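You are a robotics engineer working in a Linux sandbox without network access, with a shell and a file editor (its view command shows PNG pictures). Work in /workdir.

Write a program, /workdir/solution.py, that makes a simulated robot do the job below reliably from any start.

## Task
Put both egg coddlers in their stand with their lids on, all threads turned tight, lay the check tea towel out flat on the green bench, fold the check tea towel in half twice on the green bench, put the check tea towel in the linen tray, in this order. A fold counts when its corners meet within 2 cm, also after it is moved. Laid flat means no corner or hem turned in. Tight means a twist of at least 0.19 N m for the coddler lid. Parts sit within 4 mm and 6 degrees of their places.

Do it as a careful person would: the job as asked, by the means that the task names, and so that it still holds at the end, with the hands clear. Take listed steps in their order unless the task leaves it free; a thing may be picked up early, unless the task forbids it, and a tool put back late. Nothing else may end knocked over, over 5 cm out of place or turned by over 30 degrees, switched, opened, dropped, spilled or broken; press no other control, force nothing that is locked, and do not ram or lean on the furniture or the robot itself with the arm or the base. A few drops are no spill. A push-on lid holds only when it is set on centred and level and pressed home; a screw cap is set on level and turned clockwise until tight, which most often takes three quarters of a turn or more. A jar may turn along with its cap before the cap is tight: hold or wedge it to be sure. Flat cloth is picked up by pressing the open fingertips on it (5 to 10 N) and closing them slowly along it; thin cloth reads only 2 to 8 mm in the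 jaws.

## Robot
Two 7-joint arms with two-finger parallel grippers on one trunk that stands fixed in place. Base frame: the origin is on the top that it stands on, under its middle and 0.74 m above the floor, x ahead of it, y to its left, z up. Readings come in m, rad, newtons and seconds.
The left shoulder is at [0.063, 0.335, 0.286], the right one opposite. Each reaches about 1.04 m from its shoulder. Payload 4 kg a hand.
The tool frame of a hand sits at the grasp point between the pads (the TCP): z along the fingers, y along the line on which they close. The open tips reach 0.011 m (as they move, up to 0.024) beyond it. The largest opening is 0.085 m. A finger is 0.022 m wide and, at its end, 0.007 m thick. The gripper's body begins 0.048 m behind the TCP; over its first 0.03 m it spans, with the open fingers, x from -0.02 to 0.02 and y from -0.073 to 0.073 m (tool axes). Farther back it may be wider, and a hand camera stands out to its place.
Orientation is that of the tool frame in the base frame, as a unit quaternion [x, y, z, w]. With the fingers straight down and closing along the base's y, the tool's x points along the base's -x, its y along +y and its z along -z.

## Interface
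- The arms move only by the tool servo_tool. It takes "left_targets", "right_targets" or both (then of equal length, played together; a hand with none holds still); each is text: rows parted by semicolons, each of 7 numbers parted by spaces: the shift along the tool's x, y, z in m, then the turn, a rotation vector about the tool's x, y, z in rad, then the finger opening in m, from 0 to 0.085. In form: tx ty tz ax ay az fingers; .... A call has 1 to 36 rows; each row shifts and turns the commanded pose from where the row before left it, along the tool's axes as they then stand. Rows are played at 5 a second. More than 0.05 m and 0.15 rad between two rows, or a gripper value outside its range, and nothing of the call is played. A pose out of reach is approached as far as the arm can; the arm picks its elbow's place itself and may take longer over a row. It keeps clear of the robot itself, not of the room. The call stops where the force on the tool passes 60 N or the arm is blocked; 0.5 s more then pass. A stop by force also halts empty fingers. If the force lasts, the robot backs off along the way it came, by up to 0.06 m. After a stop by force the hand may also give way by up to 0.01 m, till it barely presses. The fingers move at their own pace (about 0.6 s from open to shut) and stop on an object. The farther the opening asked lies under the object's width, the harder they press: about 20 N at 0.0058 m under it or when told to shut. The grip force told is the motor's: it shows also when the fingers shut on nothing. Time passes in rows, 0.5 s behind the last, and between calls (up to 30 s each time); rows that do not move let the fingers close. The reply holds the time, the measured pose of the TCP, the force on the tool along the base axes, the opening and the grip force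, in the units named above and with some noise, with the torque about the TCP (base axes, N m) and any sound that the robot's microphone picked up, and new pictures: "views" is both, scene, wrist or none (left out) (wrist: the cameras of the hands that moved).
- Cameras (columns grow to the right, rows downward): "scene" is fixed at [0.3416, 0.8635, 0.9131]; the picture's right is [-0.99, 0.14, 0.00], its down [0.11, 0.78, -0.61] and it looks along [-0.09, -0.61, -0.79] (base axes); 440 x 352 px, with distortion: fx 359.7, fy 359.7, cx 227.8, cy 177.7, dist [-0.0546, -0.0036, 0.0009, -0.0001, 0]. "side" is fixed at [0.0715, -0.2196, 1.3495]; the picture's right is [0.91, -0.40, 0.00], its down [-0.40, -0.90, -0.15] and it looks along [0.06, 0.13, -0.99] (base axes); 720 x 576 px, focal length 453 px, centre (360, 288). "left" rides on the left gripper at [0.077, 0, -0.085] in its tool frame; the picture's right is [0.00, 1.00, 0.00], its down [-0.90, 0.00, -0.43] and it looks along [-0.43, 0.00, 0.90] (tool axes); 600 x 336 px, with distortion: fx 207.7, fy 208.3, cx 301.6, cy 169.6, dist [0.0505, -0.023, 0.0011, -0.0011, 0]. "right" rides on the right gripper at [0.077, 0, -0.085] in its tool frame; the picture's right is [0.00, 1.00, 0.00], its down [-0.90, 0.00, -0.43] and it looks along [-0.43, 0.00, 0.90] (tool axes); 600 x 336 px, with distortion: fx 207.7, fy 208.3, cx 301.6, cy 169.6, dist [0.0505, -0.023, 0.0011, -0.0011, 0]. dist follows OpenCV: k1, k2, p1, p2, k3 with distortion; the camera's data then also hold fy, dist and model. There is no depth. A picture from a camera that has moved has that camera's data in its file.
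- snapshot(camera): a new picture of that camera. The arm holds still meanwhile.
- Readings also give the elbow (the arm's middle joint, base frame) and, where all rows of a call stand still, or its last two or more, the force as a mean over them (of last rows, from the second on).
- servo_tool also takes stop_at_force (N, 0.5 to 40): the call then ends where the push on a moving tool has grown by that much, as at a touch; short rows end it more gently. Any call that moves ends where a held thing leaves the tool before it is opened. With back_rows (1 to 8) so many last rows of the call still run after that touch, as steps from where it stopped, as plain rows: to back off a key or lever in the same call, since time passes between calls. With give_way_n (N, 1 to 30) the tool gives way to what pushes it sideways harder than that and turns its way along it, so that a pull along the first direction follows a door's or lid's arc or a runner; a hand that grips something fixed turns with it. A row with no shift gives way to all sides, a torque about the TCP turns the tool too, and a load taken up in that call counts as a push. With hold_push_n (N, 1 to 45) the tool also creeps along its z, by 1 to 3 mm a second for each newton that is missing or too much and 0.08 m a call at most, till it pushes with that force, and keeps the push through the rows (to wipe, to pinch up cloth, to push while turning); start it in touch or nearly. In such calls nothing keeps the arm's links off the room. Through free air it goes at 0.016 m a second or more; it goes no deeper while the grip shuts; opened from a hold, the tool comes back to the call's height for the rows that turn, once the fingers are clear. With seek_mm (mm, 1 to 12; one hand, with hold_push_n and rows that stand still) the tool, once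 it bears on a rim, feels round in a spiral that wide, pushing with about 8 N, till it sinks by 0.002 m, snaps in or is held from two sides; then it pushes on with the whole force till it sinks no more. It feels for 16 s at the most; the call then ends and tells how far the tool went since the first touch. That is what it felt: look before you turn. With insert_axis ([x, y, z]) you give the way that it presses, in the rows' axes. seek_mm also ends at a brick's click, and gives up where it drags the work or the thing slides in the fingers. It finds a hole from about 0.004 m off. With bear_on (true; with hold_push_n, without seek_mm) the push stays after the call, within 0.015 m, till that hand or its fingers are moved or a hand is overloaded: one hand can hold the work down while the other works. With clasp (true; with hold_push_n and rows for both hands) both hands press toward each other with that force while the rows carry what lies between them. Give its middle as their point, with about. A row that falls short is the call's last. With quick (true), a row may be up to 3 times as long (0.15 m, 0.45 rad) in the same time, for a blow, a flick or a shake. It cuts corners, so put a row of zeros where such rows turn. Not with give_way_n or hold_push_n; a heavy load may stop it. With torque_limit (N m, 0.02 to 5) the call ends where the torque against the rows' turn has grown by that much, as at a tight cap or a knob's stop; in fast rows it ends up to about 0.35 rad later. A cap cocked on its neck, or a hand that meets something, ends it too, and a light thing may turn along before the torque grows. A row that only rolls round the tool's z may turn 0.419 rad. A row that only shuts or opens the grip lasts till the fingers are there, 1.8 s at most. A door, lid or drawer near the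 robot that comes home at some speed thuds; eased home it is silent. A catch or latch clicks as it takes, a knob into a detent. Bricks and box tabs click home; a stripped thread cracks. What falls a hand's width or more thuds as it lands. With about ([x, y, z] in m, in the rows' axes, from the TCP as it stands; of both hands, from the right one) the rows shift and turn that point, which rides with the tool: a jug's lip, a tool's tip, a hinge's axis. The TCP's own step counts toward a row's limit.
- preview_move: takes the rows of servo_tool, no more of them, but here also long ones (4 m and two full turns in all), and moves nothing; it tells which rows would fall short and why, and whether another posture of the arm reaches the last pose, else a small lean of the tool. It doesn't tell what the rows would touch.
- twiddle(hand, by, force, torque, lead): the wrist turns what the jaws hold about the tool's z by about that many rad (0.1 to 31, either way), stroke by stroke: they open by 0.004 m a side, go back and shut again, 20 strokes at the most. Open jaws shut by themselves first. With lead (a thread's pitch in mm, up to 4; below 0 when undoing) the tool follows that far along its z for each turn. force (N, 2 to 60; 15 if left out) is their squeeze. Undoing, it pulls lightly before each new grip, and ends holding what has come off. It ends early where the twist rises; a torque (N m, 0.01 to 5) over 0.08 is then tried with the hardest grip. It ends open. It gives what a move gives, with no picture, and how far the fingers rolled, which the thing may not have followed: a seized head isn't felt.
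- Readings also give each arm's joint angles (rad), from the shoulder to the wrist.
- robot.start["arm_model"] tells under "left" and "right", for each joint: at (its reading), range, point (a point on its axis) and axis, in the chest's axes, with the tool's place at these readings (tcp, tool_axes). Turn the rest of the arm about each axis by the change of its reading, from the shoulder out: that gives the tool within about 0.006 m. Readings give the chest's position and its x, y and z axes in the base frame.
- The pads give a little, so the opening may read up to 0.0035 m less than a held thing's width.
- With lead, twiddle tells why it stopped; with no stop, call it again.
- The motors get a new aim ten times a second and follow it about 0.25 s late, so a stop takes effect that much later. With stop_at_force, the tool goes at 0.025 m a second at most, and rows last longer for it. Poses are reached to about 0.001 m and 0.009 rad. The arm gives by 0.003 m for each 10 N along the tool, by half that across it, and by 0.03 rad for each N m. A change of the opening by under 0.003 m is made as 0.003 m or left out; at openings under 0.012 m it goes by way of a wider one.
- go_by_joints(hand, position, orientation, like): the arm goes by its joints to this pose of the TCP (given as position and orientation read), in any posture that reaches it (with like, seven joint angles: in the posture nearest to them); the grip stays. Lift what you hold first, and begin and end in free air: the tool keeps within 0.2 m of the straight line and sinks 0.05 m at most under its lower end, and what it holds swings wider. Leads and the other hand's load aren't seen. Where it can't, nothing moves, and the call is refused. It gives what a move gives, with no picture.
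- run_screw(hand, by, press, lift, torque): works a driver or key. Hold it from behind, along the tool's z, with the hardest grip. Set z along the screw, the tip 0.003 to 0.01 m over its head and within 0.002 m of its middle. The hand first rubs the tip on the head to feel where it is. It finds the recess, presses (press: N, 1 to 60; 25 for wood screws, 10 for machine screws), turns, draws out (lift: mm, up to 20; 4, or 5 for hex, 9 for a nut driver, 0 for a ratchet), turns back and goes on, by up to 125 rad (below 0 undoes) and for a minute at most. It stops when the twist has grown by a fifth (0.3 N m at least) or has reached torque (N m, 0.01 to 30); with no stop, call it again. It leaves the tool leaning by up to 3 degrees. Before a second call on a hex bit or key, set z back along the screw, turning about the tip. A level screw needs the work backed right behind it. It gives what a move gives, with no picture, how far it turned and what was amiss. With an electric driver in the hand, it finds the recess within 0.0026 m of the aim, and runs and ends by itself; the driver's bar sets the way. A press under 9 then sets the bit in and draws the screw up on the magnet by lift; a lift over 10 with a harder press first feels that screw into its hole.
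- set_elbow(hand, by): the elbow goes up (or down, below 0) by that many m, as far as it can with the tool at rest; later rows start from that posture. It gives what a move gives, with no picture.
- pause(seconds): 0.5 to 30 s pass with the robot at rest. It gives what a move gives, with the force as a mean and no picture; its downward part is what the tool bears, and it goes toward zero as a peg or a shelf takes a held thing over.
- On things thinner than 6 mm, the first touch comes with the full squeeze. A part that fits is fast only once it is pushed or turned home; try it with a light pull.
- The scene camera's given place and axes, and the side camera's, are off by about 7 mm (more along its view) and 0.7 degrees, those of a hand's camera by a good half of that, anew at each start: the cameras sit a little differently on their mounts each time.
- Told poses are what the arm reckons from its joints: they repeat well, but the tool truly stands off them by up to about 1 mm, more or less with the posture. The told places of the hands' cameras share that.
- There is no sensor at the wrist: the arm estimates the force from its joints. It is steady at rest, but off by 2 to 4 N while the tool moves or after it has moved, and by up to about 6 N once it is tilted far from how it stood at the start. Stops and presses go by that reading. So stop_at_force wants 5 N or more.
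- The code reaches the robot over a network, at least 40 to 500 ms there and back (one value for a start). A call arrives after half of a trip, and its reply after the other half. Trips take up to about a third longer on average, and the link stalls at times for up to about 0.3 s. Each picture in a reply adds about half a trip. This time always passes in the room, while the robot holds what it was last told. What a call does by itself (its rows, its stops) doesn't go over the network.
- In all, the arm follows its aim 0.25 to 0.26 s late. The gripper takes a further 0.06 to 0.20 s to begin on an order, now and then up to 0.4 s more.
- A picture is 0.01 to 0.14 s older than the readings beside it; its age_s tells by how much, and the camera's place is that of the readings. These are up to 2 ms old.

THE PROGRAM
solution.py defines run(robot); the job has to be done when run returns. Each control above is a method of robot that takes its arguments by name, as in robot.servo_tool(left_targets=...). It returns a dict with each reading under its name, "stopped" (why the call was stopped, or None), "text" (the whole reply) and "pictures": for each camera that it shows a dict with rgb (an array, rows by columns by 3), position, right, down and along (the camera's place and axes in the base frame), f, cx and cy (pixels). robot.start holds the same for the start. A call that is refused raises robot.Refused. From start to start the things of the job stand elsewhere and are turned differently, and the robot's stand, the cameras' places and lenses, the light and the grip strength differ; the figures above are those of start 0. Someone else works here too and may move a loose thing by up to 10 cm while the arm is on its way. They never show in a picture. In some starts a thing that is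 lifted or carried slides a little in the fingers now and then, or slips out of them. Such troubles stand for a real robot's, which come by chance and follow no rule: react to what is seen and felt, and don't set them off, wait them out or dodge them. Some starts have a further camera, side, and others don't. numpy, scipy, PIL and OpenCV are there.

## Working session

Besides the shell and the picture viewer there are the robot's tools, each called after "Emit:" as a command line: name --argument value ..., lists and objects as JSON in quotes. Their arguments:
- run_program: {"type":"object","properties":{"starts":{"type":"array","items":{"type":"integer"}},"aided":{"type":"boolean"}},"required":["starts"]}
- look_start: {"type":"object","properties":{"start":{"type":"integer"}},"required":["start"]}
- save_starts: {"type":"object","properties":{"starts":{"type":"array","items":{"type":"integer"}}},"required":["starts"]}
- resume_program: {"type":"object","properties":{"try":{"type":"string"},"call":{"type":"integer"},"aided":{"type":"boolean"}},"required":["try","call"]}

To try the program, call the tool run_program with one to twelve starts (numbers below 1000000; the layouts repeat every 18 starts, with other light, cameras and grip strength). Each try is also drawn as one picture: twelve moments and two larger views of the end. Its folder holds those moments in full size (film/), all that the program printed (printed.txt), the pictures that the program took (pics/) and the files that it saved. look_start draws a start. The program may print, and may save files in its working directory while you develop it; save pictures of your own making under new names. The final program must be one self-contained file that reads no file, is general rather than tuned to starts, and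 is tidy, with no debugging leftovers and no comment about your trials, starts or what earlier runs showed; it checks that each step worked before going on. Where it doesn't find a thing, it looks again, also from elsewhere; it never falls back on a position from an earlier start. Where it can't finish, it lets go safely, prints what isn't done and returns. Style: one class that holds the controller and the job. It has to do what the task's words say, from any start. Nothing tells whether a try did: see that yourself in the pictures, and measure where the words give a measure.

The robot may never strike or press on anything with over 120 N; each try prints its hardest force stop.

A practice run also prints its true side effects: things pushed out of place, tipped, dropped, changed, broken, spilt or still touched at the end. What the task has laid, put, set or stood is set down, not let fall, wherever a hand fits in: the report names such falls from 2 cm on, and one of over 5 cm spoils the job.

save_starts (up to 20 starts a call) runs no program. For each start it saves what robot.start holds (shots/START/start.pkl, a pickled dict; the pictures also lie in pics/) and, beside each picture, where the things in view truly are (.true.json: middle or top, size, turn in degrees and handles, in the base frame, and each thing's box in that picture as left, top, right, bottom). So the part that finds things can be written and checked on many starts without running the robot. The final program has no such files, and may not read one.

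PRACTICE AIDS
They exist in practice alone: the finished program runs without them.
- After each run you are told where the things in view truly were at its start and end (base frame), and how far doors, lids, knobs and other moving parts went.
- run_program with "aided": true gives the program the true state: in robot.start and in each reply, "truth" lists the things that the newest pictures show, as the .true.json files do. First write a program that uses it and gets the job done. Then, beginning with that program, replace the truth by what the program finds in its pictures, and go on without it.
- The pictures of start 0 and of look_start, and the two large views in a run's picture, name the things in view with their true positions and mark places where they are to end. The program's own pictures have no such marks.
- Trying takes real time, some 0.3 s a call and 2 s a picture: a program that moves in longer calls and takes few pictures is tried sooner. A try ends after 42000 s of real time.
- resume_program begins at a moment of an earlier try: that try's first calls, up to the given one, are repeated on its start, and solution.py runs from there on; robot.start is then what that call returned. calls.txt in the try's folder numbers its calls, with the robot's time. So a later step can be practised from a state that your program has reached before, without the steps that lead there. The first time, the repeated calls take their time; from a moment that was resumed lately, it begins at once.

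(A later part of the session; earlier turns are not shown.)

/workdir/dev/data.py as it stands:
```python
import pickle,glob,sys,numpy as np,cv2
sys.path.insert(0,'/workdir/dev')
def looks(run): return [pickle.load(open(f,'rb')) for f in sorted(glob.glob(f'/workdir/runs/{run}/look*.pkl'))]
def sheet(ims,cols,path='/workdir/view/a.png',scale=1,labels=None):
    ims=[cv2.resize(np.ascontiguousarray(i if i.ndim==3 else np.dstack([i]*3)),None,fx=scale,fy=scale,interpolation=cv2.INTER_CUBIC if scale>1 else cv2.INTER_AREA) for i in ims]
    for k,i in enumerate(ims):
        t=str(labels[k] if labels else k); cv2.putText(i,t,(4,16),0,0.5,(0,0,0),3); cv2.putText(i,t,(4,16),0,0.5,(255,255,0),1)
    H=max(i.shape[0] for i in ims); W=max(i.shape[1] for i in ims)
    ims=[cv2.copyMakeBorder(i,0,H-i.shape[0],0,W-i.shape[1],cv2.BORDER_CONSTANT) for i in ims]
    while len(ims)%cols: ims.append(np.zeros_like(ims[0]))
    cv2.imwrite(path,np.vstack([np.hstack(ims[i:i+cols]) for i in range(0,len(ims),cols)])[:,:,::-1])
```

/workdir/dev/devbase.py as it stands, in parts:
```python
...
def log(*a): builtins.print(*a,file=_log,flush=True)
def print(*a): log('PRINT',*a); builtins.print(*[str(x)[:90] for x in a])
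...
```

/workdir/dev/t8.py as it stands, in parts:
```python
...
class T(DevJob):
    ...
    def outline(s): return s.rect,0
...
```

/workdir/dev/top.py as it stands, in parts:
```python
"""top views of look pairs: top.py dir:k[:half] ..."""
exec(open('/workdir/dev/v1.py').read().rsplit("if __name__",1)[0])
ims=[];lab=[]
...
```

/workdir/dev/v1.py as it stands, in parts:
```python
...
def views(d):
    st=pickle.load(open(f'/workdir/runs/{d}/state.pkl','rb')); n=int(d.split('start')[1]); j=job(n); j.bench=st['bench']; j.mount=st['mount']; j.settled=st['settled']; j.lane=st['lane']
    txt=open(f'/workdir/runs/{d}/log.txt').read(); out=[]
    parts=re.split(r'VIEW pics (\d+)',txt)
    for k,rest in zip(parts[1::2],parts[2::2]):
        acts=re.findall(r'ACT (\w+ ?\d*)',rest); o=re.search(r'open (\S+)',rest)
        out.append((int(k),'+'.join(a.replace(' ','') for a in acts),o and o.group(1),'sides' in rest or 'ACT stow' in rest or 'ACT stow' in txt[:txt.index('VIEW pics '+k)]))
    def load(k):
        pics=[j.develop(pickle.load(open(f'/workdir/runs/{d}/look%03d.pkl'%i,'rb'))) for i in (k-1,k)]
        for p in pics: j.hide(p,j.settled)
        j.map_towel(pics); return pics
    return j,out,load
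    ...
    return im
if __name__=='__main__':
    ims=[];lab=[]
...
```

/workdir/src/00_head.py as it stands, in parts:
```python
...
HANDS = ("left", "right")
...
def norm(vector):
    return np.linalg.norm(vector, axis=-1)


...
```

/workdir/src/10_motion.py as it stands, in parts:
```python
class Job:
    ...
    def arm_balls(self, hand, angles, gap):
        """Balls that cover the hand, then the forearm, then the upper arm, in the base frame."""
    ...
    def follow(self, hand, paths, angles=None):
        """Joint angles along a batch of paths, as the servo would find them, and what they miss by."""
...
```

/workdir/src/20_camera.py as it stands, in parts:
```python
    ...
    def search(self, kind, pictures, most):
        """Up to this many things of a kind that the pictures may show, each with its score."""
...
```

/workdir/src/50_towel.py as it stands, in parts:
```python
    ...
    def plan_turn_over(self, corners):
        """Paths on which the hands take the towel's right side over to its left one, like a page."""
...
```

```bash
cd /workdir && for n in 200 202 203 205 206 209 214 215; do echo == $n; awk '/ACT fold2/{f=1} f{print} /ACT stow/{if(f) exit}' runs/036_start$n/log.txt | grep -v "room\|tray" | sed 's/ open.*//; s/F\[[^]]*\]//g' | tr -s ' ' | cut -c1-170; done
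```

```text
== 200
 ACT fold2
 sides: off 0.0010 skew 0.308
[285] 678s nipped [ 0.384 -0.167 0.084 -2.848 -0.003 -0.004] 0.0415 [ 0.565 -0.135 0.023 0.294 0.006 0.868] 0.0032 
 nip pic 53 [[476,164,3],[552,-124,10],[572,-135,25],[478,161,7]]
 [288] stopped: stopped in row 16 (left hand): the held thing left the tool; the commanded pose is now the measured one
[288] 684s pressed [ 0.389 -0.18 0.026 -2.849 0. -0.176] 0.0036 [ 0.565 -0.135 0.023 0.294 0.006 0.868] 0.0032 
[289] 688s turned over [ 0.289 0.082 0.037 -2.847 0. 0.304] 0.0024 [ 0.467 0.128 0.038 0.292 -0.004 -0.304] 0.0036 
 before release [[473,159,3],[459,119,21],[473,130,39],[475,155,11]]
[295] 698s VIEW pics 55 [[473,159,3],[455,130,18],[471,154,10],[475,156,5]]
[298] 702s VIEW pics 57 [[473,159,3],[455,130,18],[471,154,10],[475,156,5]]
 ACT stow
== 202
 ACT fold2
 sides: off -0.0017 skew 0.292
[266] 701s nipped [ 0.385 -0.169 0.086 -2.855 0.003 0.006] 0.0425 [ 0.568 -0.136 0.022 0.29 -0. 0.87 ] 0.0031 
 nip pic 50 [[488,164,1],[553,-125,9],[571,-135,22],[488,161,3]]
[269] 709s pressed [ 0.389 -0.178 0.025 -2.858 -0.006 -0.183] 0.0025 [ 0.568 -0.136 0.022 0.29 -0. 0.87 ] 0.0031 
[270] 714s turned over [ 0.294 0.09 0.033 -2.856 0.004 0.283] 0.0019 [ 0.474 0.131 0.036 0.278 0. -0.304] 0.0031 
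 before release [[484,157,1],[465,121,18],[478,131,35],[484,154,3]]
[276] 724s VIEW pics 52 [[484,157,1],[459,133,16],[469,152,11],[484,154,3]]
[279] 728s VIEW pics 54 [[484,157,1],[459,133,16],[469,152,11],[484,154,3]]
 ACT stow
== 203
 ACT fold2
 sides: off 0.0029 skew 0.322
[278] 630s nipped [ 0.431 -0.166 0.086 -2.818 -0.008 0.003] 0.0424 [ 0.61 -0.127 0.022 0.324 -0.001 0.875] 0.0029 
 nip pic 53 [[529,167,2],[614,-131,26],[612,-131,24],[526,164,1]]
[281] 637s pressed [ 0.435 -0.176 0.025 -2.815 -0.002 -0.184] 0.0032 [ 0.61 -0.127 0.023 0.324 -0.001 0.875] 0.0023 
[282] 642s turned over [ 0.364 0.008 0.084 -2.818 -0.065 0.114] 0.0029 [ 0.543 0.064 0.089 0.329 -0.072 -0.029] 0.0023 
 before release [[522,164,2],[547,66,94],[545,64,94],[519,160,1]]
 unwind left
 unwind right
[292] 667s VIEW pics 55 [[522,164,2],[520,132,5],[521,123,7],[519,160,1]]
[295] 670s VIEW pics 57 [[522,164,2],[520,132,5],[521,123,7],[519,160,1]]
 ACT stow
== 205
 ACT fold2
 sides: off -0.0000 skew 0.313
[274] 589s nipped [ 0.432 -0.169 0.084 -2.841 -0.002 0. ] 0.0423 [ 0.613 -0.135 0.023 0.301 0.005 0.872] 0.0024 
 nip pic 51 [[523,166,1],[617,-130,20],[620,-132,24],[527,164,3]]
[277] 595s pressed [ 0.435 -0.178 0.025 -2.839 -0.002 -0.184] 0.0024 [ 0.613 -0.135 0.023 0.303 0.006 0.87 ] 0.0024 
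[278] 599s turned over [ 0.332 0.088 0.032 -2.844 0.005 0.287] 0.0024 [ 0.513 0.13 0.038 0.298 0.048 -0.304] 0.0024 
 before release [[520,159,1],[518,130,35],[520,133,37],[524,156,3]]
[284] 613s VIEW pics 53 [[520,159,1],[513,151,6],[519,156,5],[524,157,3]]
[287] 616s VIEW pics 55 [[520,159,1],[513,151,6],[519,156,5],[524,157,3]]
 ACT stow
== 206
 ACT fold2
 sides: off 0.0018 skew 0.378
[266] 606s nipped [ 0.434 -0.169 0.085 -2.765 -0. -0. ] 0.0420 [ 0.615 -0.12 0.023 0.375 -0. 0.864] 0.0029 
 nip pic 53 [[614,-120,22],[505,166,1],[514,169,2],[616,-125,28]]
[269] 613s pressed [ 0.439 -0.177 0.025 -2.767 -0.011 -0.198] 0.0024 [ 0.615 -0.12 0.023 0.377 -0.001 0.864] 0.0029 
[270] 617s turned over [ 0.323 0.082 0.03 -2.764 0.006 0.297] 0.0024 [ 0.501 0.139 0.039 0.373 0.002 -0.291] 0.0029 
 before release [[499,138,39],[501,160,1],[510,163,2],[499,140,44]]
[276] 628s VIEW pics 55 [[487,162,8],[500,160,1],[510,163,2],[488,170,1]]
[279] 631s VIEW pics 57 [[487,162,8],[500,160,1],[510,163,2],[488,170,1]]
 ACT stow
== 209
 ACT fold2
 sides: off -0.0012 skew 0.311
[277] 585s nipped [ 0.431 -0.168 0.086 -2.834 0.004 0.001] 0.0418 [ 0.614 -0.131 0.023 0.307 -0.004 0.867] 0.0031 
 nip pic 52 [[599,-129,-5],[532,158,1],[534,164,2],[614,-132,24]]
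[280] 591s pressed [ 0.436 -0.178 0.025 -2.827 -0.002 -0.18 ] 0.0031 [ 0.614 -0.131 0.023 0.307 -0.004 0.867] 0.0031 
[281] 597s turned over [ 0.353 0.051 0.066 -2.837 0.004 0.21 ] 0.0028 [ 0.529 0.104 0.067 0.313 0.006 -0.196] 0.0015 
 before release [[507,66,36],[527,153,1],[529,159,2],[529,104,70]]
[287] 606s VIEW pics 54 [[502,103,25],[527,153,1],[529,159,3],[509,150,4]]
[290] 609s VIEW pics 56 [[502,103,25],[527,153,1],[529,159,3],[509,150,4]]
 ACT stow
== 214
 ACT fold2
 sides: off -0.0028 skew 0.310
[349] 822s nipped [ 0.332 -0.143 0.086 -2.85 0.006 -0.001] 0.0425 [ 0.513 -0.11 0.023 0.292 0.005 0.871] 0.0024 
 nip pic 62 [[421,185,1],[499,-100,12],[520,-107,23],[427,187,2]]
[352] 828s pressed [ 0.336 -0.152 0.025 -2.846 -0.008 -0.187] 0.0024 [ 0.513 -0.11 0.024 0.292 0.005 0.871] 0.0024 
[353] 832s turned over [ 0.244 0.088 0.056 -2.846 0.027 0.168] 0.0024 [ 0.427 0.125 0.065 0.294 -0.09 -0.141] 0.0024 
 before release [[418,179,1],[416,119,49],[434,127,62],[423,181,3]]
[359] 841s VIEW pics 64 [[418,179,1],[411,146,21],[423,173,4],[423,181,3]]
[362] 844s VIEW pics 66 [[418,179,1],[411,146,21],[423,173,4],[423,181,3]]
 ACT stow
== 215
 ACT fold2
 sides: off -0.0021 skew 0.301
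[322] 825s nipped [ 0.376 -0.177 0.084 -2.836 0.001 -0.006] 0.0419 [ 0.558 -0.143 0.023 0.311 0.003 0.871] 0.0024 
 nip pic 57 [[475,157,1],[551,-134,13],[561,-145,26],[483,154,1]]
[325] 832s pressed [ 0.381 -0.189 0.026 -2.834 -0.007 -0.185] 0.0064 [ 0.558 -0.143 0.023 0.311 0.003 0.871] 0.0024 
[326] 836s turned over [ 0.289 0.078 0.032 -2.836 0.002 0.292] 0.0019 [ 0.469 0.123 0.039 0.304 -0.002 -0.304] 0.0029 
 before release [[469,155,1],[466,117,25],[470,125,41],[476,153,1]]
[332] 847s VIEW pics 59 [[469,156,1],[465,129,16],[467,151,11],[476,154,1]]
[335] 851s VIEW pics 61 [[469,156,1],[465,129,16],[467,151,11],[476,154,1]]
 ACT stow
```

```bash
cd /workdir && ls runs/036_start203 | grep -v "look\|^sc"; sed -n '283,292p' runs/036_start203/calls.txt | cut -c1-420; grep -n "turned over" -B2 -A3 runs/036_start203/log.txt | cut -c1-250
```

```text
calls.txt
film
film.png
log.txt
pics
printed.txt
solution.py
state.pkl
283 642.2 s snapshot
284 644.3 s servo_tool
285 645.5 s servo_tool
286 646.9 s servo_tool
287 650.7 s servo_tool
288 660.6 s go_by_joints
289 664.0 s go_by_joints
290 666.9 s servo_tool
291 667.0 s snapshot
292 667.2 s snapshot
105-   nip pic 53 [[529,167,2],[614,-131,26],[612,-131,24],[526,164,1]] open 0.51 top 0.026
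106-[281] 637s pressed [ 0.435 -0.176  0.025 -2.815 -0.002 -0.184] 0.0032 F[ 1. -4. 13.] [ 0.61  -0.127  0.023  0.324 -0.001  0.875] 0.0023 F[ 1. -2.  2.]
107:[282] 642s turned over [ 0.364  0.008  0.084 -2.818 -0.065  0.114] 0.0029 F[-2.  1.  1.] [ 0.543  0.064  0.089  0.329 -0.072 -0.029] 0.0023 F[1. 0. 1.]
108-   before release [[522,164,2],[547,66,94],[545,64,94],[519,160,1]] open 0.29 top 0.094
109-   unwind left
110-   unwind right
```

```bash
cd /workdir && cat dev/off.py; cat > /tmp/t.py <<'E'
exec(open('/workdir/dev/v1.py').read().split("if __name__=='__main__'")[0])
for n in (200,202,205,206,215,203,209,214):
    d='036_start%d'%n; j,out,load=views(d); txt=open(f'/workdir/runs/{d}/log.txt').read()
    part=txt[txt.index('ACT fold2'):]; k=int(re.search(r'nip pic (\d+)',part)[1]); L=pickle.load(open(f'/workdir/runs/{d}/look%03d.pkl'%k,'rb'))
    P=lambda tag:[np.array(x.split(),float) for x in re.findall(r'(?<!F)\[\s*(-?0\.[^\]]*)\]',re.search(tag+'.*',part)[0])]
    a,b=P('pressed'),P('turned over')
    load(k-1); j.things=j.settled; j.feasible=lambda *a:True
    paths,_=j.plan_turn_over(j.outline()[0])
    c={}
    for h,s,e in zip(HANDS,a,b):
        p=np.vstack([np.tile(s,(3,1)),paths[h][1:]]); c[h]=j.follow(h,p[None],L['angles'][h][0])[0][0,2:]
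    A,B=(j.arm_balls(h,c[h],0.003) for h in HANDS)
    D=norm(A[:,:,None,:3]-B[:,None,:,:3])-A[:,:,None,3]-B[:,None,:,3]
    stop=np.argmin(norm(paths['right'][:,:3]-b[1][:3]))
    print(n,'stop',stop,np.int32(1000*D.min((1,2))),[tuple(map(int,np.unravel_index(x.argmin(),x.shape))) for x in D[[0,stop,-1]]],c['left'][stop].round(2),c['right'][stop].round(2))
print(j.arms['left']['range'].round(2).tolist())
E
python3 /tmp/t.py
```

```text
import sys,types,time,os; sys.path.insert(0,'/workdir/dev')
from data import *
exec(''.join(open(f).read() for f in sorted(glob.glob('/workdir/src/*.py'))))
np.set_printoptions(precision=4, suppress=True, linewidth=200)
def job(n,cls=None):
    r=types.SimpleNamespace(start=pickle.load(open(f'/workdir/shots/{n%18}/start.pkl','rb'))); return (cls or Job)(r)
KIND={'egg coddler':'jar','coddler lid':'lid','coddler stand':'stand','dry tray':'tray'}
def true_things(truth):
    return [dict(kind=KIND[t['name']],at=np.array((t.get('centre') or t['top'])[:2]),z=0.0,yaw=np.radians(t['yaw']+90*(t['name']!='x'))) for t in truth if t['name'] in KIND]
200 stop 12 [ 93 119 112 100  82  63  40  39  35  26  13  11   9] [(17, 22), (18, 19), (18, 19)] [ 0.47  0.57 -0.25  2.46  0.29 -0.13  1.89] [ 1.09  1.14  0.36  0.89 -0.08  1.32 -0.58]
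202 stop 12 [ 88 121 109 100  81  62  39  38  33  25  16  14  12] [(17, 22), (18, 19), (18, 19)] [ 0.35  0.59 -0.38  2.45 -0.28 -0.11  2.49] [ 1.08  1.16  0.38  0.84 -0.1   1.35 -0.58]
205 stop 12 [ 80 119 100  91  73  53  30  30  26  18   9  11   8] [(17, 20), (17, 19), (17, 19)] [ 0.32  0.6  -0.33  2.35  0.35 -0.01  1.92] [ 1.02  1.18  0.31  0.78 -0.01  1.33 -0.58]
206 stop 12 [ 53 101  80  72  61  43  22  23  20  12   3   4   6] [(17, 20), (17, 19), (17, 19)] [ 0.45  0.58 -0.23  2.37  0.55 -0.07  1.59] [ 1.03  1.2   0.33  0.73 -0.05  1.38 -0.5 ]
215 stop 12 [ 87 119 109 100  82  63  40  40  35  25  11   9   7] [(17, 22), (18, 19), (18, 19)] [ 0.44  0.58 -0.33  2.44 -0.16 -0.11  2.3 ] [ 1.08  1.12  0.34  0.93 -0.06  1.29 -0.58]
203 stop 8 [ 25  64  44  34  25  18  -2  -3  -6 -12 -17 -22 -20] [(17, 20), (17, 19), (17, 19)] [ 0.31  0.58 -0.56  2.07  0.51  0.43  1.6 ] [ 1.01  1.04  0.64  1.01 -0.47  1.26 -0.16]
209 stop 9 [ 37  78  57  48  38  27   5   5   1  -4 -15 -14 -12] [(17, 20), (17, 19), (17, 19)] [ 0.32  0.56 -0.44  2.2   0.39  0.24  1.8 ] [ 1.03  1.13  0.58  0.85 -0.35  1.34 -0.32]
214 stop 9 [ 23  41  30  35  34  25   2  -2  -5 -30 -56 -55 -51] [(17, 22), (17, 19), (18, 20)] [ 0.64  0.43 -0.2   2.41 -0.34  0.16  2.36] [ 1.36  1.1   0.92  1.15 -0.64  1.3  -0.26]
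[[-3.05, 3.05], [-2.2, 2.2], [-3.05, 3.05], [0.03, 2.53], [-3.05, 3.05], [-2.04, 2.04], [-3.05, 3.05]]
```

```bash
cd /workdir && cat > /tmp/t.py <<'E'
exec(open('/workdir/dev/v1.py').read().split("if __name__=='__main__'")[0])
ims=[];lab=[]
for n in (200,202,214,215,209,203,205,206):
    d='036_start%d'%n; txt=open(f'/workdir/runs/{d}/log.txt').read()
    part=txt[txt.index('ACT fold2'):]; k=int(re.search(r'nip pic (\d+)',part)[1]); L=pickle.load(open(f'/workdir/runs/{d}/look%03d.pkl'%k,'rb'))
    ims.append(cv2.resize(L['rgb'][150:260,230:370],None,fx=2.6,fy=2.6,interpolation=cv2.INTER_CUBIC)); lab.append(str(n))
sheet(ims,4,labels=lab)
E
python3 /tmp/t.py
```

```text
(no output)
```

View /workdir/view/a.png

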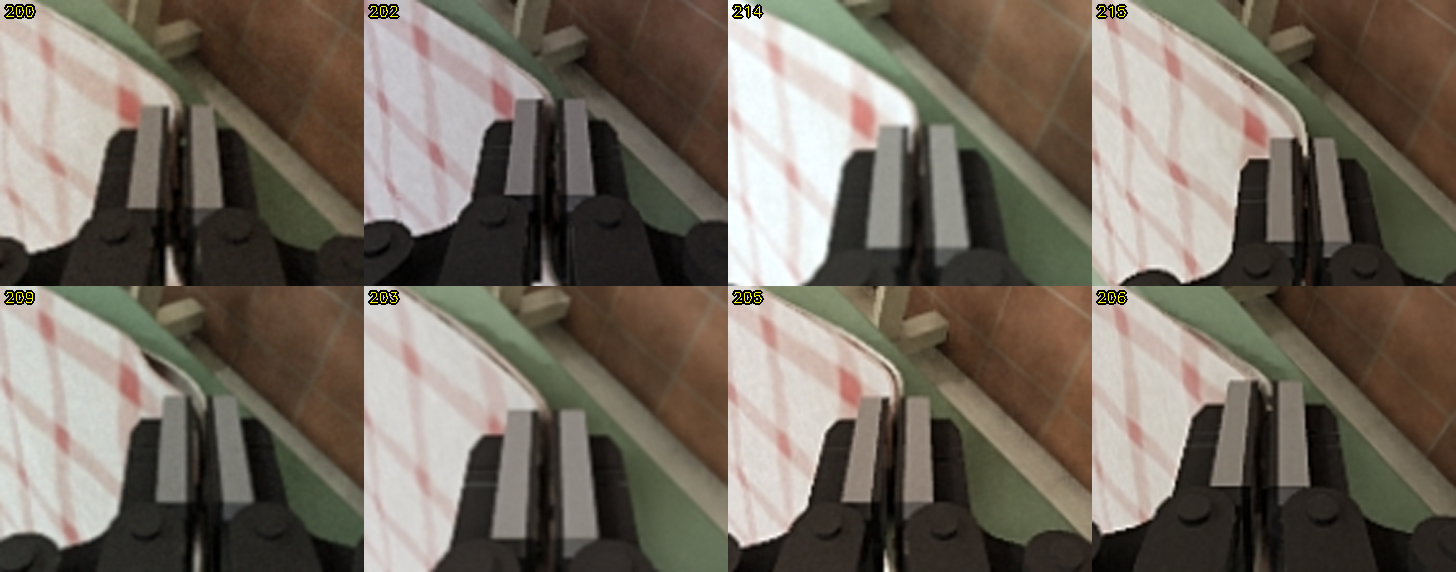

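```bash
cd /workdir; wc -l src/*.py; cat build.sh
```

```text
  161 src/00_head.py
  263 src/10_motion.py
  328 src/20_camera.py
  266 src/30_coddlers.py
   87 src/40_seeing.py
  241 src/45_cloth.py
  368 src/50_towel.py
   21 src/90_run.py
 1735 total
#!/bin/bash
# build.sh [dev files...] : concatenates src/*.py (and dev overrides) into solution.py
cd /workdir; cat src/*.py "$@" > solution.py
```

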